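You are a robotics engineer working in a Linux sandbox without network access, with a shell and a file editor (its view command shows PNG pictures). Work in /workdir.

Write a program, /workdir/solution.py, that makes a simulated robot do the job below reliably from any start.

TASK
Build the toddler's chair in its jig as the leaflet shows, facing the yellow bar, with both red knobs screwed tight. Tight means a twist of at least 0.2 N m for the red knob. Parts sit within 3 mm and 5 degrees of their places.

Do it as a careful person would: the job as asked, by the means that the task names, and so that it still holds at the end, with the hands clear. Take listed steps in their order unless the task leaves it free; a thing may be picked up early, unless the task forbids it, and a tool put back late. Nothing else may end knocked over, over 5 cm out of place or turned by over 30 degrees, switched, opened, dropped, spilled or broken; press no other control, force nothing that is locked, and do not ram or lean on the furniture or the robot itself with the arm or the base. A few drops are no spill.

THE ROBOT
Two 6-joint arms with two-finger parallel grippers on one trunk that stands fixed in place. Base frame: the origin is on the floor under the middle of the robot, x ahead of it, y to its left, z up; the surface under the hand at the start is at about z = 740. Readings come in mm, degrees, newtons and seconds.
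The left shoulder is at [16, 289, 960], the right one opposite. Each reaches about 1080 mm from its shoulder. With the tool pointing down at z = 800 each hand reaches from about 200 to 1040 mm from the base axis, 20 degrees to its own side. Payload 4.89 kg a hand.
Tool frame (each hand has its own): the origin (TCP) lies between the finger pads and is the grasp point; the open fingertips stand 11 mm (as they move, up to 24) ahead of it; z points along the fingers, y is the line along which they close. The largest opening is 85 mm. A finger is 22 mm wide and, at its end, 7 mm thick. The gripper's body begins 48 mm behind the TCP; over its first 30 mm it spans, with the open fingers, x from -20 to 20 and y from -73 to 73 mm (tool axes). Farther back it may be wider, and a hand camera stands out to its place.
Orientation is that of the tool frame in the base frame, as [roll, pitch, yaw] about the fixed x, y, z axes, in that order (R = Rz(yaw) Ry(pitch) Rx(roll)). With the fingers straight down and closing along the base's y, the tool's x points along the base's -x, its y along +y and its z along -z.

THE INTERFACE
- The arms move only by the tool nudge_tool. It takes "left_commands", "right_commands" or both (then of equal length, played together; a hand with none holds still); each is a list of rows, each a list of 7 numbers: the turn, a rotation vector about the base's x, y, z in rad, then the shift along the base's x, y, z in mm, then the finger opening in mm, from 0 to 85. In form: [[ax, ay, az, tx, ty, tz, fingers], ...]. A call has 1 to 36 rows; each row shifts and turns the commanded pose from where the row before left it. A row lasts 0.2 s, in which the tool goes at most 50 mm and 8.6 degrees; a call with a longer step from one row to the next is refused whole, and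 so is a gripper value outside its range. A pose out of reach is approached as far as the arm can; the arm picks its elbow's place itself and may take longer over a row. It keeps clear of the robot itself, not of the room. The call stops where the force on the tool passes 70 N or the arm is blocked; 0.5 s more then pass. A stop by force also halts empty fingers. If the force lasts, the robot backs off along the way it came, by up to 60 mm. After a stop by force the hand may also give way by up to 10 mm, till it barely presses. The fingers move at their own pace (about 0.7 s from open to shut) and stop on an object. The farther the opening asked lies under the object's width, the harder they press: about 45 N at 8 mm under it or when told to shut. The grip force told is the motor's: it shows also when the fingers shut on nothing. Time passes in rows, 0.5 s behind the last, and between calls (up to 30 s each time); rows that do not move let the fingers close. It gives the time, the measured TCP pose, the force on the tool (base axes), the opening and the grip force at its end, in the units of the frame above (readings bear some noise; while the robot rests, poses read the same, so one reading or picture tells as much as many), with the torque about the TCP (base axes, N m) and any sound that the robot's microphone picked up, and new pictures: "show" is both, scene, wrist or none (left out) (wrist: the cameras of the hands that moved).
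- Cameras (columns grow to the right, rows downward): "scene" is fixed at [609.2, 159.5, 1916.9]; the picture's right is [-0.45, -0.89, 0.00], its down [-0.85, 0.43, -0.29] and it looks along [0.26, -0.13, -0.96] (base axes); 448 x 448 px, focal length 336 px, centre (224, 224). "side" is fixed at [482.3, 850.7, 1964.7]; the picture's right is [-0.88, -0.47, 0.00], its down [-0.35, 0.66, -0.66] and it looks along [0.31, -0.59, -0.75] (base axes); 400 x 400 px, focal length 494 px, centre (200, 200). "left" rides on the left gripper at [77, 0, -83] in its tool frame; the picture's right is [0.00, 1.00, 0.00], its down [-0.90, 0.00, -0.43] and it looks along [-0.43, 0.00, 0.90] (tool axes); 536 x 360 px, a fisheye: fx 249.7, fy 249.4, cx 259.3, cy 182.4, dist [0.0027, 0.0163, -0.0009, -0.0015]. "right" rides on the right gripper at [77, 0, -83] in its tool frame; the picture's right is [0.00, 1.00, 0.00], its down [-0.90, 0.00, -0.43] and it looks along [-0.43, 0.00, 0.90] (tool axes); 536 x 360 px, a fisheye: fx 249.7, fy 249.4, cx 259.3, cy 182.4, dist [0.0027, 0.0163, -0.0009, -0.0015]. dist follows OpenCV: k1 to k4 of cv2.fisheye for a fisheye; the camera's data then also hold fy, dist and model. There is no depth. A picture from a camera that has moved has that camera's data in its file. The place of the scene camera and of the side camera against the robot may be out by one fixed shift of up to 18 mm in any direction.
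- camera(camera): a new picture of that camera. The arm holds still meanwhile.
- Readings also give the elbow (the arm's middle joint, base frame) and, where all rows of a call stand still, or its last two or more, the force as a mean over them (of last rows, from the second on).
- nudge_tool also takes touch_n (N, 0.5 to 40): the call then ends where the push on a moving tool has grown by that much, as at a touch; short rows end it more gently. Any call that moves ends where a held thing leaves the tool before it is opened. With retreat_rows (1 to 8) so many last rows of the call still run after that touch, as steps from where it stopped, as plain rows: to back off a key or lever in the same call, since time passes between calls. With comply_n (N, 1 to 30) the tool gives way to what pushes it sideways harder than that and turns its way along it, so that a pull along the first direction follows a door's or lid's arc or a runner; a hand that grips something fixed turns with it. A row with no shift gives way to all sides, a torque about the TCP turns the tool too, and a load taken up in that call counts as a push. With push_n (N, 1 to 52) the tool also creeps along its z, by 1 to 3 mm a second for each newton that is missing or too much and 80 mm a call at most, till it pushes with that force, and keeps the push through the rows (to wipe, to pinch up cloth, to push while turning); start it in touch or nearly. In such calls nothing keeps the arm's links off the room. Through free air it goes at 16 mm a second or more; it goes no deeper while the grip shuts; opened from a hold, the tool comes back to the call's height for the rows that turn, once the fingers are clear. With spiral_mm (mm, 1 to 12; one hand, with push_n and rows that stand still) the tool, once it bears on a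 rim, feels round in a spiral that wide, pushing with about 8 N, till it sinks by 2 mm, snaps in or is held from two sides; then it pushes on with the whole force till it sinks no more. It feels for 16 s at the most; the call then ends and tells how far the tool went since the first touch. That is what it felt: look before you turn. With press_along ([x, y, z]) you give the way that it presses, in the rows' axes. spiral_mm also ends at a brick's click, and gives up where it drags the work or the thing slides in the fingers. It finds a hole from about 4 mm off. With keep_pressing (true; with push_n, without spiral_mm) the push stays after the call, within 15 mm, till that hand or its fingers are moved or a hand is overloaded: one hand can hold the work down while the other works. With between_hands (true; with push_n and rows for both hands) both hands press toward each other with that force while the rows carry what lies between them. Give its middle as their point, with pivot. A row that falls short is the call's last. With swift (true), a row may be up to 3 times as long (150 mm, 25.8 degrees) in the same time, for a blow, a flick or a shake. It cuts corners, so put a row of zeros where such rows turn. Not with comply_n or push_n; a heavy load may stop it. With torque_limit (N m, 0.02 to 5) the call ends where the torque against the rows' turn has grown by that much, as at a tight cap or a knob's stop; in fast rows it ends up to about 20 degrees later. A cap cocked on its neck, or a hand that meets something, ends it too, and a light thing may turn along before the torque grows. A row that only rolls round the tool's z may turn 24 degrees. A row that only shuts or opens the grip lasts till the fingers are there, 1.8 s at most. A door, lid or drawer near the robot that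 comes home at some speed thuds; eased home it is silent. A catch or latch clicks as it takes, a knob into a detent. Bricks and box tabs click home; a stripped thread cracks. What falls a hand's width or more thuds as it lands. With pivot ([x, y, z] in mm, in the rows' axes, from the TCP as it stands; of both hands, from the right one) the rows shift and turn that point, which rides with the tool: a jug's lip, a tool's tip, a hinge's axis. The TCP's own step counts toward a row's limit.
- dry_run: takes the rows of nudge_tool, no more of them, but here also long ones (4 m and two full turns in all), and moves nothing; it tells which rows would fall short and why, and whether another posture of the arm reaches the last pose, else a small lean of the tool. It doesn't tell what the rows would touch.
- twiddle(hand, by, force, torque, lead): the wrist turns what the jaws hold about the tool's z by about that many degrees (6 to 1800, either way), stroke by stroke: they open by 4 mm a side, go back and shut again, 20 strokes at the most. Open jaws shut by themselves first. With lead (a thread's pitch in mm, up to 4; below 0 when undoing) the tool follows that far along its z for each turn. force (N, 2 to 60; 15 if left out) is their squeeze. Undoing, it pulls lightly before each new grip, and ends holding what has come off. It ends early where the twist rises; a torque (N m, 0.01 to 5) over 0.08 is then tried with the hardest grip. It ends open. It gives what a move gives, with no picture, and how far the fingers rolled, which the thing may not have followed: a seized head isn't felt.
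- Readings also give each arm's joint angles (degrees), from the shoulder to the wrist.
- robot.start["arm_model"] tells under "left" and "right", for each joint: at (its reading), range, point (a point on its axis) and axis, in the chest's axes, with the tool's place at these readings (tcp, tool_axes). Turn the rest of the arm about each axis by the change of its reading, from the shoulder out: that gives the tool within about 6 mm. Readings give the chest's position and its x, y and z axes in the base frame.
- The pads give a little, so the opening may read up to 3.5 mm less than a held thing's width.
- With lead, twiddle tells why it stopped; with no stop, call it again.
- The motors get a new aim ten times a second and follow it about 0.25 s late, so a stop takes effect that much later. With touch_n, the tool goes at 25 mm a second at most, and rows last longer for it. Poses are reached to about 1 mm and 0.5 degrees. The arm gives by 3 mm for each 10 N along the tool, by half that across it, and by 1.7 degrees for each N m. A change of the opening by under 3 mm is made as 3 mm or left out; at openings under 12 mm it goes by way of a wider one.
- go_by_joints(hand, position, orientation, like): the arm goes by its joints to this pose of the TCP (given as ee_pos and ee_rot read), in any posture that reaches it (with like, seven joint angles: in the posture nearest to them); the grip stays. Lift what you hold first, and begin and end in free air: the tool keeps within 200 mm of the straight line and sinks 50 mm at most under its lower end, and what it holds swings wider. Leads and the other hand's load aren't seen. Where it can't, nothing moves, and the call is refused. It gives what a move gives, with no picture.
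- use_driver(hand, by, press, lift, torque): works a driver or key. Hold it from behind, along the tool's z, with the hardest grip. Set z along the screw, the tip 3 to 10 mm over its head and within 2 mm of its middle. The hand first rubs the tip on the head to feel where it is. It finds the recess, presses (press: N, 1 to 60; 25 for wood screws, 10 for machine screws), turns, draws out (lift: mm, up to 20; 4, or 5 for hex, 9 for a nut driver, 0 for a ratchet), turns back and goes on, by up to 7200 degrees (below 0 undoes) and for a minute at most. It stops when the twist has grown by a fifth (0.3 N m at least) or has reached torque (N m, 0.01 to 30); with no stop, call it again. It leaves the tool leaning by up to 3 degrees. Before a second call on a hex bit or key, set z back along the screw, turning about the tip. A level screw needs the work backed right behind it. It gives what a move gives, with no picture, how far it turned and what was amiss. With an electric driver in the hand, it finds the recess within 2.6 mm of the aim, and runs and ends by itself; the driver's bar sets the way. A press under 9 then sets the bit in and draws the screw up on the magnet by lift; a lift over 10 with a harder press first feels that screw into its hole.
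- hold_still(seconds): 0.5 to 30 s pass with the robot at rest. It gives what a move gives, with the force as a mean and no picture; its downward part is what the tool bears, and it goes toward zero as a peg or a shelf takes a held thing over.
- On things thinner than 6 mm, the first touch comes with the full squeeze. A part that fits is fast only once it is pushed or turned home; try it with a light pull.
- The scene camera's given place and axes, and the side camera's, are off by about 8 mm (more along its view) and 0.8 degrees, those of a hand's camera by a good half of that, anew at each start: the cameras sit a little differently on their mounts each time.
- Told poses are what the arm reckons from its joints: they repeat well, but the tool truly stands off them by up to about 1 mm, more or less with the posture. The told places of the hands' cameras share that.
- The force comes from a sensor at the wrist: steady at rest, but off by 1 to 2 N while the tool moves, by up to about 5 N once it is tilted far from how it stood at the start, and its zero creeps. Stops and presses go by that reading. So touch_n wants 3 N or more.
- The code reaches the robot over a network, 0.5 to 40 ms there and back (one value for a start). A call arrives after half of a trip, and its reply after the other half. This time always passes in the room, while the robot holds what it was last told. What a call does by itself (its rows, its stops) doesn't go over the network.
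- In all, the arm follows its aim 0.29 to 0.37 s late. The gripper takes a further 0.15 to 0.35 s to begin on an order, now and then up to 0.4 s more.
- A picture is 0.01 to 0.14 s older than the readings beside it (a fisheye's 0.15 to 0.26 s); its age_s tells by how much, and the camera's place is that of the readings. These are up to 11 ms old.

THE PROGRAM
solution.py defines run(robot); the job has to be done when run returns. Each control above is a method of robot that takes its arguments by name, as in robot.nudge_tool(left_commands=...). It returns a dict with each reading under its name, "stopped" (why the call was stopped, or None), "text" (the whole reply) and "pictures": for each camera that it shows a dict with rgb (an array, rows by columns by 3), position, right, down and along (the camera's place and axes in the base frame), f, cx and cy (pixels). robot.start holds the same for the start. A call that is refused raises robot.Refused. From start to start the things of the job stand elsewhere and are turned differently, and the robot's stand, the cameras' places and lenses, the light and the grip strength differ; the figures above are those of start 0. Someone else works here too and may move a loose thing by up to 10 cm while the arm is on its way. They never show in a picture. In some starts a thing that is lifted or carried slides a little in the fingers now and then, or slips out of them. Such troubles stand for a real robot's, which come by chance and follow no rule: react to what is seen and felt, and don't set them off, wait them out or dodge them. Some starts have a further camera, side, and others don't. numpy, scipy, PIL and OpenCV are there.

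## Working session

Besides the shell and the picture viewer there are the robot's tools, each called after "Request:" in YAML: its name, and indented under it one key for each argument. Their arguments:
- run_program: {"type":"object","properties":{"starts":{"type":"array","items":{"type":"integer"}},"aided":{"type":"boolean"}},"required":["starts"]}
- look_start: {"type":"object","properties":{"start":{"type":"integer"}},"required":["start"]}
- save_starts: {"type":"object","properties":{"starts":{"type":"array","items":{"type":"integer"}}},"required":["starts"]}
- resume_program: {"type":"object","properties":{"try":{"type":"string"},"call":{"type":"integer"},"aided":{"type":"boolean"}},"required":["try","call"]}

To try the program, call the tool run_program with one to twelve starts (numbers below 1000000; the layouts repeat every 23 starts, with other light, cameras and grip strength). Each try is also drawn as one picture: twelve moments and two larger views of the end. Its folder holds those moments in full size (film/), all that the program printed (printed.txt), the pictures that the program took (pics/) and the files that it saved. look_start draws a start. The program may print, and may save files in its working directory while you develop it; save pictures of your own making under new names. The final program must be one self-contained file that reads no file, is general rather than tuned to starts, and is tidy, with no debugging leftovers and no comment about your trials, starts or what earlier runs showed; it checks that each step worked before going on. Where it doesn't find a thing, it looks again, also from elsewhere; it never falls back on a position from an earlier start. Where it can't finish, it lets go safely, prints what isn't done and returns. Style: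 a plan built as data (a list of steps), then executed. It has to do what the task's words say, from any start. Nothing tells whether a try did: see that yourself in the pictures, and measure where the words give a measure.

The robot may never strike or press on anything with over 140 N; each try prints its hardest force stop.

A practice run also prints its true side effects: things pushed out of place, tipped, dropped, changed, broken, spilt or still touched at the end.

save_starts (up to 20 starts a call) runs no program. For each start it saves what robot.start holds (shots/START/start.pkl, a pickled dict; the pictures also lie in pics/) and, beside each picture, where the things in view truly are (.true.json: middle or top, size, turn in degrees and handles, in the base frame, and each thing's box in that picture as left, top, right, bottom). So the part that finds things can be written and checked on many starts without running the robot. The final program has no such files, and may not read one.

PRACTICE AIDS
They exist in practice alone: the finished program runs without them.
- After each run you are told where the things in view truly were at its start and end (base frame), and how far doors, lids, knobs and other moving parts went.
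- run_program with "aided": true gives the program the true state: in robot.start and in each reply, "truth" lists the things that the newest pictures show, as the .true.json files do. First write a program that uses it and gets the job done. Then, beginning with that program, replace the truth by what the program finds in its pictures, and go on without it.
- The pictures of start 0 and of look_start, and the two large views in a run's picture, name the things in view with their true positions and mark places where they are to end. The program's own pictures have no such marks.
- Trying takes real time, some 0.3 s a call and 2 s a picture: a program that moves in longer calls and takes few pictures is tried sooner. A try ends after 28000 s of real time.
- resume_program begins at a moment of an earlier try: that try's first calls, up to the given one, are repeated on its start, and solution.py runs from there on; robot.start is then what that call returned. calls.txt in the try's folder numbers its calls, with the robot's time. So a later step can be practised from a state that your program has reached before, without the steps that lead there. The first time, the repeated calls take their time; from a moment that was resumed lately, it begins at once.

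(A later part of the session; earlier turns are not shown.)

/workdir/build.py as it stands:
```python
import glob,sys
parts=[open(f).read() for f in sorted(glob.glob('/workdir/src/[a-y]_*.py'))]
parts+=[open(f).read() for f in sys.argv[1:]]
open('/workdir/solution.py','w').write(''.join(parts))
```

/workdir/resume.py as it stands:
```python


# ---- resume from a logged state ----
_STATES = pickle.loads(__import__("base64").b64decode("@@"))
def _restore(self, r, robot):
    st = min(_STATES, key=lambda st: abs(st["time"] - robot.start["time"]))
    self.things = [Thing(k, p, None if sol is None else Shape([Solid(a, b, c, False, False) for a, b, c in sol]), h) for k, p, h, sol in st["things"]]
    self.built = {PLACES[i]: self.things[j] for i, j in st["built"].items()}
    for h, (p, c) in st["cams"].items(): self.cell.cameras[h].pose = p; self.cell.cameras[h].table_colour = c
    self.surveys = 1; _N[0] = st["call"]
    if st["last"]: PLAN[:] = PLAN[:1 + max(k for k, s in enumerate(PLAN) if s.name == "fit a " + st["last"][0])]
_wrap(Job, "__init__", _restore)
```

```bash
cd /workdir && cat src/g_plan.py
```

```text
# ---------------------------------------------------------------------------
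# Planning: routes, and by which hand and grasp a part gets where
# ---------------------------------------------------------------------------

MARGIN, HOVER, STANDOFF = 16.0, 14.0, 60.0
SCOOP_ROOM = Shape([box((-300, -110), 110, (-22, 60))])
APPROACH = ((0, 1.2), (6, 3.5), (16, 3.5), (30, 4), (45, 5), (STANDOFF, 7))


def moved(poses, by):
    result = np.array(poses, float)
    result[..., :3, 3] += by
    return result


def arm_at(hand, tool, opening):
    """The gripper and the links of an arm, as things."""
    return [Thing("gripper", np.eye(4), gripper_shape(round(opening)), hand),
            Thing("links", np.eye(4), Postures(hand, tool).shape())]


class Room:
    """What one hand has to stay clear of: the things, and the other arm with its load at some poses of its tool."""

    def __init__(self, hand, things, other_tools=(), other_opening=85):
        self.hand = hand
        self.solids = Solids([(thing, thing.pose) for thing in things if thing.hand is None])
        loads = [thing for thing in things if thing.hand == other(hand)]
        self.other_arm = Solids([(thing, tool @ thing.pose if thing.hand else thing.pose) for tool in other_tools
                                 for thing in arm_at(other(hand), tool, other_opening) + loads])

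    def clearances(self, poses, opening, load=None, spare=0.0):
        """How far gripper, load and arm stay from everything at each pose, up to MARGIN; negative out of reach."""
        result = np.where(Postures(self.hand, poses).spare > spare, MARGIN, -999.0)
        reached, gripper = np.flatnonzero(result > 0), gripper_shape(round(opening)).body
        for start in range(0, len(reached), 150):
            which = reached[start:start + 150]
            arm, gaps = Postures(self.hand, poses[which]), []
            for solids, extra in ((self.solids, 0), (self.other_arm, 20)):
                gaps += [solids.clearances(gripper, poses[which], MARGIN + extra) - extra,
                         arm.clearances(solids, MARGIN + extra) - extra]
                if load:
                    gaps.append(solids.clearances(load.shape.body, poses[which] @ load.pose, MARGIN + extra) - extra)
            result[which] = np.min(gaps, 0)
        return result

    def access(self, poses, grasps, part, rise=0.0):
        """For tool poses at a part: how easily open fingers get in and out (-inf for not at all), and the way out.

        With rise, the shut fingers also have to come down from that high.
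        """
        flat, own = poses.reshape(-1, 4, 4), Solids([(part, part.pose)])
        ease, ways = np.full(len(flat), -np.inf), np.zeros((len(flat), 3))
        usable = np.flatnonzero(self.clearances(flat, grasps.width, spare=3) > 1.2)
        for height in np.linspace(0, rise, 4)[1:] if rise else ():
            usable = usable[self.clearances(moved(flat[usable], height * UP), grasps.width, spare=3) > 3]
        back = -flat[:, :3, 2]
        for way in (back, np.tile(UP, (len(flat), 1)), unit(back * (1, 1, 0))):
            live = usable[np.isinf(ease[usable]) & (np.linalg.norm(way[usable], axis=1) > 0.5)]
            total = np.zeros(len(flat))
            for distance, margin in APPROACH:
                there = moved(flat[live], distance * way[live])
                gaps = self.clearances(there, grasps.opening)
                total[live] += gaps
                live = live[(gaps > margin) & (own.clearances(gripper_shape(grasps.opening).body, there, 2) > 0.5)]
            ease[live], ways[live] = 1.5 * total[live] / (MARGIN * len(APPROACH)), way[live]
        spare = np.minimum(Postures(self.hand, flat).spare, Postures(self.hand, moved(flat, rise * UP)).spare)
        outward = unit((flat[:, :3, 3] - SHOULDER[self.hand]) * (1, 1, 0))
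        ease += 1.5 * np.sqrt(np.clip(spare, 0, 50) / 50) + 0.2 * dot(flat[:, :3, 2], outward)
        return ease.reshape(poses.shape[:-2]), ways.reshape(poses.shape[:-2] + (3,))

    def route(self, start, goal, opening, load=None, persist=True):
        """Tool poses of a free way from start to goal, or None. Near its ends the way may be as tight as they are."""
        ends = np.array([start, goal])
        at_ends = self.clearances(ends, opening, load, spare=-30)
        least_spare = min(0, Postures(self.hand, ends).spare.min() - 1)

        def free(poses):
            away = np.linalg.norm(poses[None, :, :3, 3] - ends[:, None, :3, 3], axis=2)
            needed = (at_ends[:, None] - 1.2 + 0.15 * np.maximum(away - 40, 0)).min(0)
            return self.clearances(poses, opening, load, least_spare) > np.minimum(needed, MARGIN - 1)

        halfway = between(start, goal, 0.5)[0]
        attitudes = (start, goal, halfway, halfway @ ROLLS[1], tool_pose((0, 0, 0), 0, 30))
        nodes = [moved(end, (-back, 0, up)) for end in ends for back in (0, 70, 170)
                 for up in (0, 40, 100, 170, 260) if back or up]
        nodes += [moved(end, -80 * end[:3, 2]) for end in ends]
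        nodes += [frame((x, y, z), pose[:3, :3]) for pose in attitudes for y in ends[:, 1, 3]
                  for x, z in ((650, 1000), (680, 1150))]
        path = lazy_path([start, *nodes, goal], free)
        winding = None if path or not persist else explored(start, goal, free)
        return path or winding and (lazy_path(winding, free) or winding)


def travel_costs(starts, ends):
    """Infinite for about half a turn, of which it is not clear which way round it goes."""
    angle = np.arccos(np.clip((np.einsum("aij,bij->ab", starts[:, :3, :3], ends[:, :3, :3]) - 1) / 2, -1, 1))
    distance = np.linalg.norm(starts[:, None, :3, 3] - ends[:, :3, 3], axis=2)
    return np.where(angle < 2.95, distance + 120 * angle + 25, np.inf)


def lazy_path(nodes, free):
    """The shortest way from the first node to the last over the others, testing only the stretches that it tries."""
    nodes = np.array([nodes[0], *itertools.compress(nodes[1:-1], free(np.array(nodes))[1:]), nodes[-1]])
    costs, last, tested = travel_costs(nodes, nodes), len(nodes) - 1, set()
    for _ in range(250):
        before, path = dijkstra(costs, indices=last, return_predecessors=True)[1], [0]
        if before[0] < 0:
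            break
        while path[-1] != last:
            path.append(before[path[-1]])
        for a, b in without(zip(path, path[1:]), *tested):
            if not all(free(line(nodes[a], nodes[b], *pace)).all() for pace in ((40, 15), (7, 3))):
                costs[a, b] = costs[b, a] = np.inf
                break
            tested.add((a, b))
        else:
            return list(nodes[path])
    return None


def explored(start, goal, free):
    """Some free way from start to goal, found by two random trees that grow till they meet, or None."""
    rng, trees = np.random.default_rng(0), ([[start]], [[goal]])
    for count in range(700):
        first_tree, second_tree = trees[count % 2], trees[1 - count % 2]
        origin = first_tree[rng.integers(len(first_tree))][-1]
        step = rng.uniform(0.2, 1.5) * rng.normal((-30, 0, 30, 0, 0, 0), spreads(80, 80, 60, 15, 15, 25))
        aim = about(origin[:3, 3], twist(step)) @ origin
        for tree in (first_tree, second_tree):
            branch = tree[travel_costs(np.array([branch[-1] for branch in tree]), aim[None]).argmin()]
            way = line(branch[-1], aim, 7, 3)
            reached = np.append(free(way[1:]), False).argmin()
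            if reached < min(2, len(way) - 1):
                break
            aim = way[reached]
            tree.append(branch + [aim])
        else:
            if reached == len(way) - 1:
                return trees[0][-1] + trees[1][-1][-2::-1]
    return None


class Transfer:
    """How one hand takes a part at a pose, where it brings it, and the transfer that holds it out to that hand."""

    def __init__(self, hand, part, pose, grasps, index, way, goal, score, source=None):
        self.hand, self.part, self.pose, self.grasps, self.way = hand, part, pose, grasps, way
        self.entry, self.shut, self.hold = grasps.entries[index], grasps.shuts[index], grasps.poses[index]
        self.row, self.goal, self.score, self.source = index[0], goal, score, source


def is_pinned(part, things):
    """Whether a bar or a peg lies on the part."""
    parts = Solids([(thing, thing.pose) for thing in things if thing.kind in BARS + PEGS and not thing.hand])
    gaps = parts.clearances(part.shape.body, np.array([moved(part.pose, height * UP) for height in (0, 8, 16)]), 0)
    return gaps[1:].min() < gaps[0] - 3


class Transfers:
    """All ways to take a part where it lies, or where a source holds it out."""

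    def __init__(self, part, things, source=None):
        self.part, self.things, self.source, self.takings = part, without(things, part), source, {}
        self.rooms = {hand: Room(hand, self.things) for hand in HANDS}
        self.pose, self.taking_rooms = part.pose, {} if is_pinned(part, self.things) else self.rooms
        if source:
            taker, tool = other(source.hand), source.goal @ source.hold
            room = Room(taker, self.things, [tool, tool @ shift(z=-STANDOFF)], source.grasps.opening)
            self.pose, self.taking_rooms = source.goal, {taker: room}

    def choices(self, *styles):
        return [(hand, grasps) for grasps in grasps_of(self.part.kind) for hand in self.taking_rooms
                if grasps.style in styles]

    def has_room(self, hand, grasps, index):
        """Whether there is room for what a grasp does with the part: a skewed one swings it, a scoop stands it up."""
        room, hold = self.rooms[hand], grasps.poses[index]
        if grasps.style == "scoop":
            rim, tips = standing_up(hold)
            return room.clearances(self.pose @ tips @ rim, grasps.opening, spare=3).min() > 3
        if grasps.style == "skewed" and self.part.kind != "knob":
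            swung = moved(self.pose @ grasps.entries[index] @ inverse(hold), 4 * UP)
            return room.solids.clearances(self.part.shape.body, swung[None], 2)[0] >= 2
        return True

    def taking(self, hand, grasps):
        """The grasps that can be had, the best first, with their ease and way in each turn."""
        if (hand, grasps) not in self.takings:
            lying = Thing(self.part.kind, self.pose)
            ease, ways = self.taking_rooms[hand].access(self.pose @ grasps.entries, grasps, lying)
            for index in zip(*np.nonzero(np.isfinite(ease))):
                if not self.has_room(hand, grasps, index):
                    ease[index] = -np.inf
            ease -= grasps.costs[:, None]
            rows = np.argsort(-ease.max(1))[:np.isfinite(ease).any(1).sum()]
            self.takings[hand, grasps] = rows, ease[rows], ways[rows]
        return self.takings[hand, grasps]

    def by(self, hand, grasps, goal, rise, most=None):
        """The best transfer with the most so many best of these grasps, or None."""
        rows, taking, ways = (column[:most] for column in self.taking(hand, grasps))
        starts, ends = self.pose @ grasps.poses[rows], goal @ grasps.poses[rows]
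        leaving = self.rooms[hand].access(ends, grasps, Thing(self.part.kind, goal), rise)[0]
        alike = np.einsum("naij,nbij->nab", starts[..., :3, :3], ends[..., :3, :3])
        scores = taking[:, :, None] + leaving[:, None, :] + 0.2 * alike
        if not np.isfinite(scores).any():
            return None
        n, a, b = np.unravel_index(scores.argmax(), scores.shape)
        spun = ends[n, b] @ inverse(grasps.poses[rows[n], a])
        return Transfer(hand, self.part, self.pose, grasps, (rows[n], a), ways[n, a], spun, scores.max(), self.source)

    def to_place(self, goal, rise):
        """The best transfer that is fit to put the part in at the goal, coming down from rise above it, or None."""
        return best_of(self.by(hand, grasps, goal, rise)
                       for hand, grasps in self.choices("plain", "scoop") if grasps.fits)

    def to_table(self, spot):
        """The best transfer to a spot on the table by the surest style of grasp that allows one, or None."""
        transfers = (best_of(self.by(*choice, spot, HOVER, 60) for choice in self.choices(style))
                     for style in ("plain", "rough", "skewed"))
        return next(filter(None, transfers), None)

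    def singly(self):
        """Each way to take the part, in its easiest turn and with no goal."""
        return [Transfer(hand, self.part, self.pose, grasps, (row, k), ways[k], None, ease[k])
                for hand, grasps in self.choices("plain", "scoop", "rough", "skewed")
                for row, ease, ways in zip(*self.taking(hand, grasps)) for k in [ease.argmax()]]

    def offers(self):
        """Transfers, picked at random, that hold the part out over the table towards the other hand."""
        rng, middle = np.random.default_rng(0), self.part.shape.body.middle
        choices = [choice for choice in self.choices("plain") if len(self.taking(*choice)[0])]
        for _ in range(1500 if choices and self.part.kind != "seat" else 0):
            hand, grasps = choices[rng.integers(len(choices))]
            rows, ease, ways = self.taking(hand, grasps)
            n = int(len(rows) * rng.random() ** 2)
            index, (azimuth, tilt, roll) = (rows[n], ease[n].argmax()), rng.uniform((0, 20, -180), (110, 110, 180))
            load = Thing(self.part.kind, inverse(grasps.poses[index]))
            shown = tool_pose((0, 0, 0), -azimuth if hand == "left" else azimuth, tilt, roll) @ load.pose
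            shown = moved(shown, rng.uniform((670, -250, 930), (760, 250, 1120)) - apply(shown, middle))
            tools = shown @ grasps.poses[index] @ np.array([shift(), shift(z=-STANDOFF)])
            if self.rooms[hand].clearances(tools, grasps.opening, load, spare=30).min() >= MARGIN:
                yield Transfer(hand, self.part, self.pose, grasps, index, ways[n, index[1]], shown, ease[n].max())

    def by_both_hands(self, goal, rise):
        """A transfer to a place for which one hand passes the part to the other, or None."""
        onward = (Transfers(self.part, self.things, offer).to_place(goal, rise) for offer in self.offers())
        found = itertools.islice(filter(None, itertools.islice(onward, 250)), 12)
        return max(found, key=lambda transfer: transfer.score + transfer.source.score, default=None)


def best_of(transfers):
    return max(filter(None, transfers), key=lambda transfer: transfer.score, default=None)


def first(things, kind):
    return next(thing for thing in things if thing.kind == kind)


def staging_spots(kind, tip, things):
    """Free poses for a part on the table, unlike each other, the roomiest near the jig's front first."""
    table, jig, body = first(things, "table"), first(things, "jig"), SHAPES[kind].body
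    low, high, rest = table.shape.skin.min(0), table.shape.skin.max(0), resting(kind, tip, TABLE_Z)
    places = itertools.product(np.arange(low[0] + 35, 1000, 20), np.arange(low[1] + 110, high[1] - 110, 35), (0,))
    yaws = range(0, 360 // SYMMETRY[kind] if tip[2, 2] > 0.99 else 360, 30)
    spots = np.array([frame(place) @ turn("z", yaw) @ rest for place in places for yaw in yaws])
    solids = Solids([(thing, thing.pose) for thing in without(things, table) if not thing.hand])
    gaps = np.concatenate([solids.clearances(body, spots[k:k + 200], 45) for k in range(0, len(spots), 200)])
    front = (body.centres @ spots[:, 0, :3].T - body.radii[:, None]).min(0) + spots[:, 0, 3]
    away = np.linalg.norm(spots[:, :2, 3] - (690, jig.pose[1, 3] - 120), axis=1)
    costs = away - 6 * gaps - 3 * np.minimum(front - low[0], 60)
    spots = spots[[k for k in np.argsort(costs) if gaps[k] > 18 and front[k] > low[0] + 5]]
    while len(spots):
        yield spots[0]
        spots = spots[np.linalg.norm(spots[:, :3] @ (100, 0, 0, 0) - spots[0, :3] @ (100, 0, 0, 0), axis=1)
                      + np.linalg.norm(spots[:, :3, 3] - spots[0, :3, 3], axis=1) > 85]


def tips_for(part):
    """The attitudes in which to set a part down, the best first; a peg is laid flat."""
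    if part.kind in PEGS:
        return TIPS[part.kind][1:]
    return sorted(TIPS[part.kind], key=lambda tip: -tip[2, :3] @ part.pose[2, :3])


def stand_rests(things):
    """The seat's poses on its stand, the usual one first, each with the hands and grasps that can leave it there."""
    others = [thing for thing in things if thing.kind != "seat"]
    for quarters in (0, 1, -1, 2):
        rest = moved(first(things, "stand").pose, 22 * UP) @ turn("z", 90 * quarters)
        yield rest, {(scoop.hand, scoop.row) for scoop in Transfers(Thing("seat", rest), others).singly()}


def easiest(part, things):
    """The easiest way to take a part, or None. The seat is taken only so that it can be put better on its stand."""
    transfers = Transfers(part, things).singly()
    if part.kind != "seat" or not transfers:
        return best_of(transfers)
    better = itertools.takewhile(lambda rest: max(gap_between(rest[0], part.pose)) > 6, stand_rests(things))
    fitting = (best_of(t for t in transfers if (t.hand, t.row) in scoops) for _, scoops in better)
    return next(filter(None, fitting), None)


def staging(part, things, later, goal, rise):
    """A transfer that sets the part down on the table so that it can go on to the goal among the later things."""
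    transfers, choices = Transfers(part, things), []
    seats = [seat for seat in things if seat.kind == "seat" and seat.pose[2, 3] < TABLE_Z + 60]
    taken = without(things + later, part) + [Thing("room", seat.pose, SCOOP_ROOM) for seat in seats]
    for tip in tips_for(part) if transfers.singly() and part.kind != "seat" else ():
        for spot in itertools.islice(staging_spots(part.kind, tip, taken), 30):
            transfer = transfers.to_table(spot)
            onward = transfer and Transfers(Thing(part.kind, transfer.goal), without(later, part)).to_place(goal, rise)
            if onward:
                choices.append((transfer.score + onward.score, transfer))
            if len(choices) == 4:
                break
        if choices:
            return max(choices, key=lambda choice: choice[0])[1]
    return None


def blockers(part, things, loose):
    """As few as possible of the nearby loose things without which the part could be taken."""
    middle, gone = pivot_of(part)[:3, 3], []
    for thing in sorted(without(loose, part), key=lambda thing: np.linalg.norm(pivot_of(thing)[:3, 3] - middle))[:8]:
        gone.append(thing)
        if easiest(part, without(things, *gone)):
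            for spared in gone[:-1]:
                if easiest(part, without(things, *without(gone, spared))):
                    gone.remove(spared)
            return gone
    return []


def presses(part):
    """Poses of the tool with its shut fingertips on top of a part, and how awkward each is."""
    own, poses, costs = Solids([(part, part.pose)]), [], []
    for along in (0, 25, -25, 60, -60):
        above = apply(part.pose, part.shape.body.middle + along * part.shape.axis) + 200 * UP
        top = above - min(own.cast(above, -UP[None])[0][0], 400) * UP
        for azimuth, tilt, roll in itertools.product(range(0, 360, 15), (15, 30, 45, 55, 64), (0, 180)):
            poses.append(frame(top) @ turn("z", azimuth) @ by_tips((0, 0, 0), 0, tilt, roll))
            costs.append(abs(along) / 40 + tilt / 60 + roll / 900)
    on_top = np.abs(own.clearances(gripper_shape(0).body, moved(poses, 3 * UP), 6) - 3) < 2
    return np.array(poses)[on_top], np.array(costs)[on_top]


def dragging(part, things, goal, rise):
    """A hand, the pose in which it presses on a lying part, and a shift to where the part can be taken; or None."""
    others, table, options = without(things, part), first(things, "table"), []
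    if part.kind == "knob" or is_pinned(part, others):
        return None
    obstacles, (poses, costs) = Solids([(thing, thing.pose) for thing in without(others, table)]), presses(part)
    rooms = [Room(hand, others) for hand in HANDS]
    starts = [np.min([room.clearances(moved(poses, up * UP), 0, spare=3) for up in (0, 20, 40)], 0) > 3
              for room in rooms]
    margin = 35 if part.kind == "seat" else 60
    low, high = table.shape.skin.min(0) + margin, table.shape.skin.max(0) - margin
    for distance, azimuth in itertools.product((30, 60, 100, 150, 200, 260), range(0, 360, 20)):
        by = apply(turn("z", azimuth), (distance, 0, 0))
        there, middle = Thing(part.kind, moved(part.pose, by)), pivot_of(part)[:3, 3] + by
        gaps = obstacles.clearances(part.shape.body, moved(line(part.pose, there.pose, 6), 2 * UP), 5)
        would_roll = SYMMETRY[part.kind] > 4 and abs(part.pose[:3, 2] @ by) < 0.96 * distance
        if would_roll or ((middle < low) | (middle > high))[:2].any() or gaps.min() < gaps[0] - 2 or gaps[-1] < 5:
            continue
        taking = easiest(there, others) or Transfers(there, others).to_place(goal, rise)
        for room, usable in zip(rooms, map(np.flatnonzero, starts)) if taking else ():
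            for share in np.linspace(1, 0, 2 + distance // 20):
                usable = usable[room.clearances(moved(poses[usable], share * by), 0, spare=3) > 3]
            options += [(taking.score - costs[k] - distance / 150, room.hand, poses[k], by) for k in usable]
        if any(score > 1 - distance / 100 for score, *_ in options):
            break
    return max(options, key=lambda option: option[0])[1:] if options else None
```

```bash
cd /workdir && ls runs | tail -30; d=runs/035_start205; ls $d; cat $d/printed.txt; sed -n 415,475p $d/calls.txt; cat hooks.py; cat mkres.py; cat inject.py
```

```text
030_start56
030_start58
030_start60
031_start55
031_start57
031_start59
031_start61
031_start62
031_start63
031_start64
031_start65
031_start66
031_start67
031_start68
031_start79
032_start59
033_start79
034_start57
035_start200
035_start201
035_start202
035_start203
035_start204
035_start205
035_start206
035_start207
035_start208
035_start209
035_start210
035_start211
calls.txt
film
film.png
pics
printed.txt
solution.py
fit a rail: the rail does not stay over its place
clear the hands: stopped in row 9 (left hand): the force on the tool passed its limit at 91 N (the readings are from after the stop); the commanded pose is now the measured one
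clear the hands: stopped in row 10 (left hand): the force on the tool passed its limit at 70 N (the readings are from after the stop); the commanded pose is now the measured one
clear the hands: the part slipped out of the fingers
clear the jig: the rail is not where it was
fit a post: the post is not where it was
fit a post: the post is not where it was
fit a post: stopped in row 10 (right hand): the force on the tool passed its limit at 93 N (the readings are from after the stop); the commanded pose is now the measured one
clear the hands: the part slipped out of the fingers
fit a post: the part slipped out of the fingers
clear the jig: the fingers met something on their way
clear the jig: the arm fell short
clear the jig: the rail is not where it was
clear the jig: the part slipped out of the fingers
look over the table: something was heard to fall
fit a seat: no seat can be had
fit a seat: no seat can be had
fit a seat: no seat can be had
fit a seat: no seat can be had
fit a seat: no seat can be had
fit a seat: no seat can be had
Not done: fitting a seat, fitting a spindle, fitting a spindle, fitting a spindle, fitting a post, fitting a post, fitting a rail, fitting a knob, fitting a knob, tightening a knob, tightening a knob
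415 1011.2 s nudge_tool
416 1011.2 s camera
417 1016.9 s nudge_tool
418 1016.9 s camera
419 1019.4 s nudge_tool
420 1022.3 s nudge_tool
421 1023.8 s nudge_tool
422 1025.8 s nudge_tool
423 1030.4 s nudge_tool
424 1034.4 s nudge_tool
425 1036.9 s nudge_tool
426 1044.7 s nudge_tool
427 1044.8 s camera
428 1044.8 s camera
429 1049.5 s nudge_tool
430 1049.5 s camera
431 1049.6 s camera
432 1054.0 s nudge_tool
433 1054.0 s camera
434 1054.1 s camera
435 1058.5 s nudge_tool
436 1059.9 s nudge_tool
437 1066.7 s nudge_tool
438 1074.6 s nudge_tool
439 1076.2 s nudge_tool
440 1084.1 s nudge_tool
441 1084.1 s camera
442 1084.2 s camera
443 1087.7 s camera
444 1087.8 s camera
445 1092.5 s nudge_tool
446 1094.3 s nudge_tool
447 1102.2 s nudge_tool
448 1103.9 s nudge_tool
449 1111.8 s nudge_tool
450 1111.8 s camera
451 1111.9 s camera
452 1115.2 s camera
453 1115.2 s camera
454 1119.9 s nudge_tool
455 1119.9 s camera
456 1120.0 s camera
457 1124.5 s nudge_tool
458 1124.5 s camera
459 1124.6 s camera
460 1129.4 s nudge_tool
461 1129.4 s camera
462 1129.5 s camera
463 1134.0 s nudge_tool
464 1137.6 s hold_still
465 1144.5 s nudge_tool
466 1153.7 s nudge_tool
467 1157.3 s hold_still
468 1165.7 s nudge_tool
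469 1169.2 s hold_still
470 1177.9 s nudge_tool
471 1181.4 s hold_still
472 1186.7 s nudge_tool
473 1188.6 s nudge_tool
474 1190.7 s nudge_tool
475 1190.7 s camera


# ---- development hooks ----
import pickle, time, traceback
_LOG = open("log.txt", "w"); _N = [0]; _T0 = time.time()
np.set_printoptions(suppress=True, linewidth=200, precision=2)
def say(*a):
    _LOG.write(" ".join(str(x) for x in a) + "\n"); _LOG.flush()
def pstr(P): return "%s rpy%s" % (P[:3, 3].round(1), Rotation.from_matrix(P[:3, :3]).as_euler("xyz", degrees=True).round(1))
def _wrap(cls, name, after=None, before=None):
    f = getattr(cls, name)
    def g(self, *a, **k):
        if before: before(self, *a, **k)
        r = f(self, *a, **k)
        if after: after(self, r, *a, **k)
        return r
    setattr(cls, name, g)
def _play(self, r, hand, poses, **k):
    L = self.reply; _N[0] += -(-len(poses) // 36)
    say("    #%d %.0fs" % (_N[0], L["time"]), hand[0], len(poses), k or "", pstr(self.tool(hand)), "dev", (self.tool(hand) - poses[-1])[:3, 3].round(1), np.degrees(rotation_between(poses[-1], self.tool(hand))).round(2), "F", L[hand + "_contact_force"], "T", L[hand + "_ft_torque"], "g", L[hand + "_finger_gap"], (r or "")[:90], L.get("heard", ""))
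_wrap(Cell, "play", _play)
_JOB = []
def _look(self, views, *hands):
    _N[0] += len(hands); job = _JOB[0]; _TRUTH.append(self.reply.get("truth", []))
    state = dict(things=[(t.kind, t.pose.copy(), t.hand, None if t.kind in SHAPES else [(s.pose, s.half, s.material) for s in t.shape.solids]) for t in job.things],
                 built={PLACES.index(p): job.things.index(t) for p, t in job.built.items()},
                 cams={h: (c.pose, c.table_colour) for h, c in self.cameras.items()},
                 reply={k: v for k, v in self.reply.items() if k not in ("pictures", "text")},
                 pictures={v.hand: v.picture for v in views})
    pickle.dump(state, open("look%04d.pkl" % _N[0], "wb"))
    say("    look%04d" % _N[0], hands)
_wrap(Cell, "look", _look)
_wrap(Job, "__init__", lambda self, r, robot: _JOB.append(self))
_support = support
_LAST = []
def support(edges, thing):
    r = _support(edges, thing); _LAST[:] = (_LAST + ["%.2f/%d" % r])[-2:]; return r
_wrap(Job, "gauge", lambda self, r, part, marks: say("  gauge", part.kind, "%.2f" % _SHARE[0], "vs home", pstr(inverse(self.home(min((p for p in PLACES if p.kind == part.kind), key=lambda p: gap_between(self.home(p), r)[0]))) @ r), "hold", pstr(part.pose)))
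_relocate = relocate; _SHARE = [0]
def relocate(views, thing, *a):
    before = thing.pose; _SHARE[0] = _relocate(views, thing, *a)
    if not thing.hand: say("  sight", thing.kind, "%.2f" % _SHARE[0], (thing.pose - before)[:3, 3].round(1), _truth(thing))
    return _SHARE[0]
_NAMES = {'turned chair leg':'leg','bored side stretcher':'side','notched cross stretcher':'cross','bored chair seat':'seat','square back post':'post','round back spindle':'spindle','thick top rail':'rail','red knob':'knob'}
_TRUTH = []
def _truth(part):
    middle = pivot_of(part)[:3, 3]
    seen = [t for truth in _TRUTH[:-14:-1] for t in truth if _NAMES.get(t["name"]) == part.kind]
    if not seen: return "no truth"
    t = min(seen, key=lambda t: np.linalg.norm(t["centre"] - middle) // 15)
    return "true %s tilt %d err %s lean %d" % (t["centre"], t["tilt"], (middle - t["centre"]).round(0), lean(part.pose))
_wrap(Job, "inspect", lambda self, r, part: say("  INSPECTED", part.kind, part in self.things, pstr(part.pose), _truth(part)))
_wrap(Job, "put_away", None, lambda self, part: say("  put_away", part.kind))
_wrap(Job, "confirm", lambda self, r, views, thing, sp, least: say("  confirm", thing.kind, r, _LAST[-1], pstr(thing.pose)))
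_wrap(Job, "search", lambda self, r, kind, views, known: say("  search", kind, r and pstr(r.pose), r and _truth(r)))
_find = find
def find(kind, poses, *a):
    r = _find(kind, poses, *a); say("  find", kind, len(poses), "%.2f" % r[1], r[0] and pstr(r[0].pose)); return r
_wrap(Cell, "wait", lambda self, r: _N.__setitem__(0, _N[0] + 1))
_route = Room.route
def route(self, start, goal, opening, load=None, persist=True):
    t = time.process_time(); r = _route(self, start, goal, opening, load, persist); t = time.process_time() - t
    if t > 3 or (r is None and persist): say("  route %.0fs" % t, r and len(r), pstr(start), pstr(goal))
    return r
Room.route = route
_wrap(Job, "take", None, lambda self, t: say("  take", t.part.kind, t.hand, t.grasps.style, "score %.1f" % t.score, pstr(t.part.pose), "source" if t.source else "", "way", t.way, "goal", t.goal is not None and pstr(t.goal)))
_wrap(Job, "insert", lambda self, r, *a: say("  insert", r))
_is_at = Job.is_at
def _at(pose, goal, kind):
    r = _is_at(pose, goal, kind)
    if gap_between(pose, goal)[0] < 30: say("  is_at", r, _LAST[-1], pstr(inverse(goal) @ pose)); return r
Job.is_at = staticmethod(_at)
_wrap(Job, "watch", lambda self, r, *a: say("  watching"))
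def _step(step):
    def action(job, *a):
        if not (a and a[0] in (job.tight if "tighten" in step.name else job.built)): say("STEP", step.name, "call", _N[0], "real %.0f cpu %.0f" % (time.time() - _T0, time.process_time()), "cams", [pstr(c.pose) for c in job.cell.cameras.values()])
        try: return step.action(job, *a)
        except Mishap as m: say("MISHAP", m); raise
        except Exception: say("CRASH", traceback.format_exc()); raise
    return Step(step.name, action, step.arguments)
PLAN[:] = [_step(s) for s in PLAN]
def _twist(self, r, hand, point, readings=1):
    _N[0] += readings - 1
    if readings > 1: say("  TWIST %.3f" % r)
_wrap(Cell, "twist_about", _twist)
# mkres.py run_dir:call[:lastkind] ... [extra.py]: build a program that resumes with the state logged at the look before that call
import sys,glob,pickle,base64,subprocess,re
states=[]
for a in sys.argv[1:]:
    if a.endswith('.py'): continue
    d,call,*last=a.split(':'); call=int(call)
    f=[f for f in sorted(glob.glob(f'runs/{d}/look*.pkl')) if int(f[-8:-4])<=call][-1]
    st=pickle.load(open(f,'rb')); t=st['reply']['time']; st={k:st[k] for k in('things','built','cams')}; st.update(call=call,time=t,last=last)
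    states.append(st); print(f,len(st['built']),t)
open('/workdir/v/res.py','w').write(open('resume.py').read().replace('@@',base64.b64encode(pickle.dumps(states,2)).decode()))
subprocess.run(['python','build.py','hooks.py','v/res.py',*[a for a in sys.argv[1:] if a.endswith('.py')]])


# ---- drop injection ----
_ODDS = dict(leg=0.06, side=0.1, cross=0.25, seat=0.6, spindle=0.2, post=0.25, rail=0.35, knob=0.4)
_DUE, _RNG, _DROPS = [None], [], [0]
def _arm(self, r, t):
    if not _RNG: _RNG.append(np.random.default_rng(int(np.asarray(self.cell.robot.start["pictures"]["left"]["rgb"], np.int64).sum())))
    _DUE[0] = None
    if _RNG[0].random() < _ODDS[t.part.kind] * (0.3 if self.surveys > 1 and _DROPS[-1] == t.part.kind else 1) and _DROPS[0] < 4 and t.goal is not None:
        _DUE[0] = _RNG[0].uniform(0.2, 20 if t.part.kind == "seat" else 8)
_wrap(Job, "take", None, lambda self, t: _arm(self, None, t))
_wrap(Job, "release", None, lambda self, part: _DUE.__setitem__(0, None))
_plain_play = Cell.play
def _dropping(self, hand, poses, **options):
    load = _JOB[0].load(hand)
    if load and _DUE[0] is not None and not options and len(poses) > 1 and self.openings[hand] == 0:
        row = int(_DUE[0] / 0.2)
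        _DUE[0] -= 0.2 * len(poses) + 0.5
        if _DUE[0] < 0.5:
            _DUE[0] = None; _DROPS[0] += 1; _DROPS.append(load.kind)
            row = min(max(row, 0), len(poses) - 1); chunk = list(poses[:row + 4]) + [poses[min(row + 3, len(poses) - 1)]] * 3
            wide = self.gap(hand) + 12
            rows = [[*rotation_between(a, b).tolist(), *(b - a)[:3, 3].tolist(), float(wide if k >= row else 0)] for k, (a, b) in enumerate(zip([self.aims[hand], *chunk], chunk))]
            for k in range(0, len(rows), 36):
                self.reply = self.robot.nudge_tool(**{hand + "_commands": rows[k:k + 36]}); _N[0] += 1
            self.aims[hand] = self.tool(hand)
            say("DROP", load.kind, "from", pstr(self.tool(hand) @ load.pose), "jig", first(_JOB[0].things, "jig").pose[:2, 3].round())
            self.wait()
            _plain_play(self, hand, [self.aims[hand]])
            raise Mishap("the part slipped out of the fingers")
    return _plain_play(self, hand, poses, **options)
Cell.play = _dropping
```

```bash
cd /workdir && cat src/f_grasp.py src/b_parts.py; sed -n 268,284p src/i_job.py; grep -n "def misplacement" -A14 src/*.py
```

```text
# ---------------------------------------------------------------------------
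# Grasps: tool poses in the frame of a part
# ---------------------------------------------------------------------------

ROLLS, SKEWS = (turn("z", 0), turn("z", 180)), (-32, -18, 18, 32)


class Grasps:
    """Grasps across one width, each in all turns that the part's symmetry allows.

    rated holds (cost, pose), and where they differ from that pose, where the fingers shut and where they come in.
    Only those that fit are firm enough to put the part in its place. Rough and skewed grasps reach farther, and turn
    the part as the fingers shut; a scoop slides one finger under the part and lifts it before they shut.
    """

    def __init__(self, kind, width, opening, rated, fits=False, style="plain"):
        self.width, self.opening, self.fits, self.style = width, opening, fits, style
        self.poses, self.shuts, self.entries = (
            np.array([spins(kind) @ row[min(column, len(row) - 1)] for row in rated]) for column in (1, 2, 3))
        self.costs = np.array([row[0] for row in rated], float)


def by_tips(point, width, tilt, roll):
    """The tool, leaning along x, with the lowest corners of its pads at the height of the point."""
    tips = np.add(point, 11 * abs(math.sin(math.radians(tilt))) * UP)
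    return tool_pose(tips, 0, tilt, roll) @ shift(z=-pad_tip(width))


def peg_grasps(kind, width, heights, best_tilt):
    """Near its top: deep in the fingers, or so shallow that the tips clear a table on which the peg lies."""
    rated = []
    for (rank, z), tilt, roll in itertools.product(enumerate(heights), (30, 40, 50, 60, 75, 90), (0, 180)):
        cost, pose = 0.3 * rank + abs(tilt - best_tilt) / 30 + roll / 150, tool_pose((0, 0, z), 0, tilt, roll)
        corner = width / 2 - 2.3 - 11 * math.cos(math.radians(tilt))
        rated += [(cost, pose @ shift(z=-6)), (cost + 1.5, shift(corner) @ pose @ shift(z=-pad_tip(width)))]
    return Grasps(kind, width, round(width) + 14, rated, fits=True)


def lying_grasps(kind, width, floors, places, fits=False, skews=(0,)):
    """From above, across a long part that lies on one of the floors: poses under its middle with x along it."""
    rated = [(abs(x) / 30 + abs(tilt) / 60 + flip / 900 + abs(skew) / 20 + (kind in BARS and floor[2, 2] < 0.5),
              floor @ shift(x) @ hold, floor @ shift(x) @ turn("z", skew) @ hold)
             for floor, x, skew, flip in itertools.product(floors, places, skews, (0, 180))
             for tilt in ((40, 52) if skew else (0, 15, 30, 45, 55, 64))
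             for hold in [by_tips((0, 0, 2.5), width, tilt, flip)]]
    if any(skews):
        return Grasps(kind, width, 80, rated, style="skewed")
    return Grasps(kind, width, round(width) + (16 if kind in BARS else 14), rated, fits)


def bar_grasps(kind, near, far):
    """Across a bar's width or its height, from either face, at places near its middle and far from it."""
    _, width, height = np.ptp(SHAPES[kind].skin, axis=0)
    near, far = (sorted({sign * x for x in places for sign in (-1, 1)}) for places in (near, far))
    families = [rough_grasps(kind, near + far)]
    for across, deep, rolls in ((width, height, (0, 180)), (height, width, (90, 270))):
        floors = [shift(z=height / 2) @ turn("x", roll) @ shift(z=-deep / 2) for roll in rolls]
        families += [lying_grasps(kind, across, floors, near, fits=True), lying_grasps(kind, across, floors, far),
                     lying_grasps(kind, across, floors, near, skews=SKEWS)]
    return families


def fallen_peg_grasps(kind, width, middle, places):
    floors = [shift(width / 2, 0, middle) @ turn("y", -90) @ roll for roll in ROLLS]
    return [lying_grasps(kind, width, floors, places), lying_grasps(kind, width, floors, places[:3], skews=SKEWS)]


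def rough_grasps(kind, places):
    """Grasps that lean sideways over a bar that is too far off for others."""
    _, width, height = np.ptp(SHAPES[kind].skin, axis=0)
    rated, opening = [], round(width) + 18
    for x, tilt, flip, side, leaning, skew in itertools.product(
            places, (0, 20, 40, 55), (0, 180), (-1, 1), (6, 10, 13, 17, 21, 28, 35), (0, 12)):
        pose = turn("z", side * skew) @ turn("x", side * leaning) @ tool_pose((0, 0, 0), 0, tilt, flip)
        corners = apply(pose, [(u, v * (gap / 2 + thick), pad_tip(gap)) for gap, thick in ((width, 0), (opening, 7))
                               for v in (-1, 1) for u in (-11, 11)])
        pads = corners[:4].reshape(2, 2, 3)
        middle, rise = pads[np.arange(2), pads[..., 2].argmin(1)], 1.8 - corners[:, 2].min()
        if middle[:, 2].max() + rise < height - 3.5 and (tilt or not skew):
            rated.append((2 + abs(x) / 80 + tilt / 100 + leaning / 10 + skew / 12,
                          by_tips((x, 0, middle[:, 2].mean() + rise), width, tilt, flip),
                          shift(x - pads[..., 0].mean(), -middle[:, 1].mean(), rise) @ pose))
    return Grasps(kind, width, opening, rated, style="rough")


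def seat_grasps():
    """At any edge, the front first: at its middle, or beside that and slanting."""
    deep, entry = tool_pose((-93, 0, 8), 0, 90.7, 90), tool_pose((-102, 0, 17.5), 0, 64, 90)
    lifted, rated = shift(5, 0, 45) @ about((-113, 0, 0.5), turn("y", -12)) @ entry, []
    for quarters, side, roll in itertools.product(range(4), (0, 1, -1), ROLLS):
        spot = turn("z", 90 * quarters) @ shift(-6 * (quarters % 2), 38 * side)
        slant = about((0, 0, 14), turn("y", -22 * side)) @ roll
        swing = shift(-4.5 * abs(side)) @ about((-110, 0, 0), turn("z", -22 * side))
        rated.append((quarters % 2 + (quarters == 2) + abs(side),
                      spot @ deep @ slant, spot @ lifted @ slant, spot @ swing @ entry @ roll))
    return [Grasps("seat", 16, 40, rated, fits=True, style="scoop"),
            Grasps("seat", 16, 40, [row[:2] for row in rated], fits=True)]


def standing_up(hold):
    """The hold at the rim that a scoop gives for a deep one, and the seat's poses as it tips up on its far edge.

    By its rim alone the seat is too heavy to be carried level; standing, it can be taken deeper.
    """
    edge = turn("z", 90 * round(math.degrees(math.atan2(hold[1, 2], hold[0, 2])) / 90))
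    tips = np.array([shift(-20 - angle / 2, 0, angle / 12) @ about((113, 0, 0), turn("y", angle))
                     for angle in range(15, 73, 3)])
    return edge @ shift(-20) @ inverse(edge) @ hold, edge @ tips @ inverse(edge)


def knob_grasps():
    """Deep ones for an upright knob, which also serve to turn it; shallow ones from all round; any at all."""
    upright = [(abs(tilt - 53) / 15, by_tips((4 + 11 * math.cos(math.radians(tilt)), 0, 2.2), 27, tilt, 0))
               for tilt in (45, 53, 60, 66)]
    others = [(2.5 + abs(tilt - 60) / 60 + roll / 150 - depth / 10,
               tool_pose((0, 0, z), 0, tilt, roll) @ shift(z=depth - pad_tip(27)))
              for tilt, roll, z, depth in itertools.product(range(15, 181, 15), (0, 180), (8.5, 12), (4.5, 7.5))]
    askew = [(4, tool_pose((0, 0, 12), 0, tilt, roll) @ shift(z=3.5 - pad_tip(27)))
             for tilt, roll in itertools.product(range(15, 180, 15), range(0, 360, 15))]
    return [Grasps("knob", 27, 39, upright, fits=True), Grasps("knob", 27, 39, others, fits=True),
            Grasps("knob", 27, 48, askew, style="skewed")]


@functools.lru_cache(maxsize=None)
def grasps_of(kind):
    return {"seat": seat_grasps, "knob": knob_grasps,
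            "side": lambda: bar_grasps(kind, (24, 45), (70,)),
            "cross": lambda: bar_grasps(kind, (0, 30, 55), (102, 111)),
            "rail": lambda: bar_grasps(kind, (0, 22, 45), (70, 100)),
            "leg": lambda: [peg_grasps(kind, 22, (116, 98), 40), *fallen_peg_grasps(kind, 22, 92, (0, 22, -22)),
                            *fallen_peg_grasps(kind, 28, 25, (0, 12, -12))[:1]],
            "post": lambda: [peg_grasps(kind, 22, (146, 128), 50),
                             *fallen_peg_grasps(kind, 22, 90, (0, 28, -28, 56, -56))],
            "spindle": lambda: [peg_grasps(kind, 17.6, (112, 135), 50),
                                *fallen_peg_grasps(kind, 17.6, 90, (0, 28, -28, 55, -55))]}[kind]()


# ---------------------------------------------------------------------------
# The kit. Each part has z up and its origin in the middle of its underside.
# The jig's x points from the yellow bar to the chair's back.
# ---------------------------------------------------------------------------

TABLE_Z = 740.0
LEG_SPOTS = [(70, 85), (70, -85), (-70, 85), (-70, -85)]
BACK_X, POST_Y, SPINDLE_Y = 101.0, (96.0, -96.0), (48.0, 0.0, -48.0)
SEAT_X = 10.0
RACK_SOCKETS = ([("leg", shift(-36, y, 8)) for y in (130, 64, -2, -68)]
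                + [("post", shift(36, y, 7)) for y in (130, 64)]
                + [("spindle", shift(36, y, 7)) for y in (-7, -69, -131)])


def bore(diameter, z, at=(0, 0)):
    return rod(diameter, z, at, HOLE)


SHAPES = {
    "leaflet": Shape([Solid(turn("y", 30) @ shift(1.5, 0, 153), (1.5, 215, 153), WHITE),
                      Solid(turn("y", 30) @ shift(1.3, 0, 153), (1.5, 200, 138), UNKNOWN, edges=False),
                      box((2, 150), 426, (0, 1), WHITE, False)]),
    "jig": Shape([box(200, 236, (0, 26), GREY), box((-116, -100), 120, (0, 28), YELLOW)],
                 [bore(29, (6, 26), at) for at in LEG_SPOTS]),
    "rack": Shape([box((-60, 59), (-160, 156), (0, 22), WHITE), box((-118, -60), (-160, -108), (0, 22), WHITE)]),
    "stand": Shape([box(174, (44, 58), (0, 22), WHITE), box(174, (-58, -44), (0, 22), WHITE),
                    box(60, 88, (0, 3), METAL, False)]),
    "leg": Shape([rod(28, (0, 50)), rod(22, (50, 133.5)), rod(15, (133.5, 149.5))]),
    "side": Shape([box(180, 36, (0, 8)), box((12.5, 90), 36, (8, 16)), box((-90, -12.5), 36, (8, 16))],
                  [bore(23, (0, 16), (x, 0)) for x in (-70, 70)]),
    "cross": Shape([box(226, 24, (8, 16)), box(133, 24, (0, 8)), box((103.5, 113), 24, (0, 8)),
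                    box((-113, -103.5), 24, (0, 8))]),
    "seat": Shape([box(220, 232, (0, 16))],
                  [bore(15.5, (0, 16), (x - SEAT_X, y)) for x, y in LEG_SPOTS]
                  + [bore(10.4, (0, 16), (BACK_X - SEAT_X, y)) for y in SPINDLE_Y]
                  + [Solid(shift(BACK_X - SEAT_X, y, 8), (7.4, 7.4, 8), HOLE) for y in POST_Y]),
    "post": Shape([box(11, 11, (0, 2.5), edges=False), box(14, 14, (2.5, 15)), box(22, 22, (15, 165)),
                   rod(13, (165, 197)), rod(5.5, (197, 211), material=METAL)]),
    "spindle": Shape([rod(6, (0, 180), edges=False), rod(10, (2.5, 177.5)), rod(15.4, (15, 165)),
                      rod(17, (40, 140), edges="sides"), rod(17.8, (65, 115), edges="sides")]),
    "rail": Shape([box(232, 24, (0, 34))],
                  [bore(14, (0, 34), (x, 0)) for x in POST_Y] + [bore(11, (0, 15), (x, 0)) for x in SPINDLE_Y]),
    "knob": Shape([rod(19, (0, 3), material=RED), rod(27, (3, 18), material=RED),
                   rod(21, (18, 21.5), material=RED), rod(15, (21.5, 25), material=RED)], [bore(14, (0, 3))]),
}
KIT = {"seat": 1, "leg": 4, "post": 2, "spindle": 3, "side": 2, "cross": 1, "rail": 1, "knob": 2}
PEGS, BARS = ("leg", "post", "spindle"), ("side", "cross", "rail")
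SYMMETRY = {"leg": 24, "side": 2, "cross": 2, "seat": 1, "spindle": 24, "post": 4, "rail": 2, "knob": 24}

# The attitudes in which each part can rest, the usual one first.
TIPS = {kind: [turn("x", angle) for angle in angles] for kind, angles in {
    "leg": (0, 92), "post": (0, 90), "spindle": (0, 90), "side": (0, 180, 90), "cross": (0, 180, 90),
    "rail": (0, 90, 180), "seat": (0,), "knob": (0, 180, 139, 90)}.items()}


def materials_of(kind):
    material = SHAPES[kind].solids[0].material
    return (WHITE, WOOD) if material == WHITE else (material,)


@functools.lru_cache(maxsize=None)
def spins(kind):
    """The turns about its z that leave a part as it is."""
    return np.array([turn("z", 360 * k / SYMMETRY[kind]) for k in range(SYMMETRY[kind])])


def misplacement(kind, pose, goal):
    """Distance and angle by which a part is off a goal, whichever of its like turns it has."""
    middle = frame(SHAPES[kind].body.middle)
    is_round = SYMMETRY[kind] > 4
    angle = lean(inverse(goal) @ pose) if is_round else min(gap_between(pose, goal @ spin)[1] for spin in spins(kind))
    return gap_between(pose @ middle, goal @ middle)[0], angle


def pad_tip(opening):
    """How far the fingertips stand ahead of the TCP."""
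    return math.sqrt(57.15 ** 2 - (opening / 2 - 5.3) ** 2) - 32.6


def link(start, end, width, side):
    """A gripper link between two (y, z) points of the tool frame."""
    (y0, z0), (y1, z1) = start, end
    slope = math.degrees(math.atan2(z1 - z0, side * (y1 - y0)))
    pose = shift(0, side * (y0 + y1) / 2, (z0 + z1) / 2) @ turn("x", slope)
    return Solid(pose, (width / 2, math.hypot(y1 - y0, z1 - z0) / 2 + 4, 6.5), ROBOT)


@functools.lru_cache(maxsize=None)
def gripper_shape(opening):
    """The gripper with its camera, in the tool frame."""
    y, tip = opening / 2, pad_tip(opening)
    heel, openings = tip - 37.5, (0, 25, 40, 85)
    knuckle = np.interp(opening, openings, (56, 61, 62.5, 63)), -np.interp(opening, openings, (67, 74, 78, 90))
    solids = [box(36, 44, (-70, -48), ROBOT), box(40, 86, (-105, -64), ROBOT), rod(76, (-200, -104), material=ROBOT),
              box((-57, -30), 34, (-125, -83), ROBOT),
              Solid(shift(82, 0, -100) @ turn("y", -25), (14, 17, 13), ROBOT),
              Solid(shift(53, 0, -118) @ turn("y", -25), (18, 12, 5), ROBOT)]
    for side in (-1, 1):
        solids += [box(22, (side * y, side * (y + 7)), (heel, tip), ROBOT),
                   box(20, (side * (y + 7), side * (y + 13)), (heel, tip - 6), ROBOT),
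                   link((y + 7, heel - 4), (y + 27, heel - 12), 29, side),
                   link((y + 27, heel - 12), knuckle, 29, side), link((y + 7, heel - 7), (13, -85), 40, side)]
    return Shape(solids)
            raise Mishap("the chair has come apart")

    def sight(self, hand, part, tolerance):
        """Fix where a part lies from close by; it has to be within tolerance of where it was thought to be."""
        before, views = part.pose, self.cell.look(hand)
        if support(edges_of(views, [part], self.things), part)[1] >= 15:
            share = relocate(views, part, self.things, spreads(2, 2, yaw=2), NUDGES)
            if share < 0.35 or misplacement(part.kind, part.pose, before)[0] > tolerance:
                raise Mishap(f"the {part.kind} is not where it was")

    # Taking and leaving

    def approach(self, transfer):
        """Go up to a part that lies, looking at it twice on the way; returns the pose at which the fingers grip."""
        hand, part, way, self.transfer = transfer.hand, transfer.part, transfer.way, transfer
        self.park(other(hand))
        stops = np.array([moved(part.pose @ transfer.entry, (STANDOFF + extra) * way) for extra in range(0, 81, 20)])
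src/b_parts.py:69:def misplacement(kind, pose, goal):
src/b_parts.py-70-    """Distance and angle by which a part is off a goal, whichever of its like turns it has."""
src/b_parts.py-71-    middle = frame(SHAPES[kind].body.middle)
src/b_parts.py-72-    is_round = SYMMETRY[kind] > 4
src/b_parts.py-73-    angle = lean(inverse(goal) @ pose) if is_round else min(gap_between(pose, goal @ spin)[1] for spin in spins(kind))
src/b_parts.py-74-    return gap_between(pose @ middle, goal @ middle)[0], angle
src/b_parts.py-75-
src/b_parts.py-76-
src/b_parts.py-77-def pad_tip(opening):
src/b_parts.py-78-    """How far the fingertips stand ahead of the TCP."""
src/b_parts.py-79-    return math.sqrt(57.15 ** 2 - (opening / 2 - 5.3) ** 2) - 32.6
src/b_parts.py-80-
src/b_parts.py-81-
src/b_parts.py-82-def link(start, end, width, side):
src/b_parts.py-83-    """A gripper link between two (y, z) points of the tool frame."""
```

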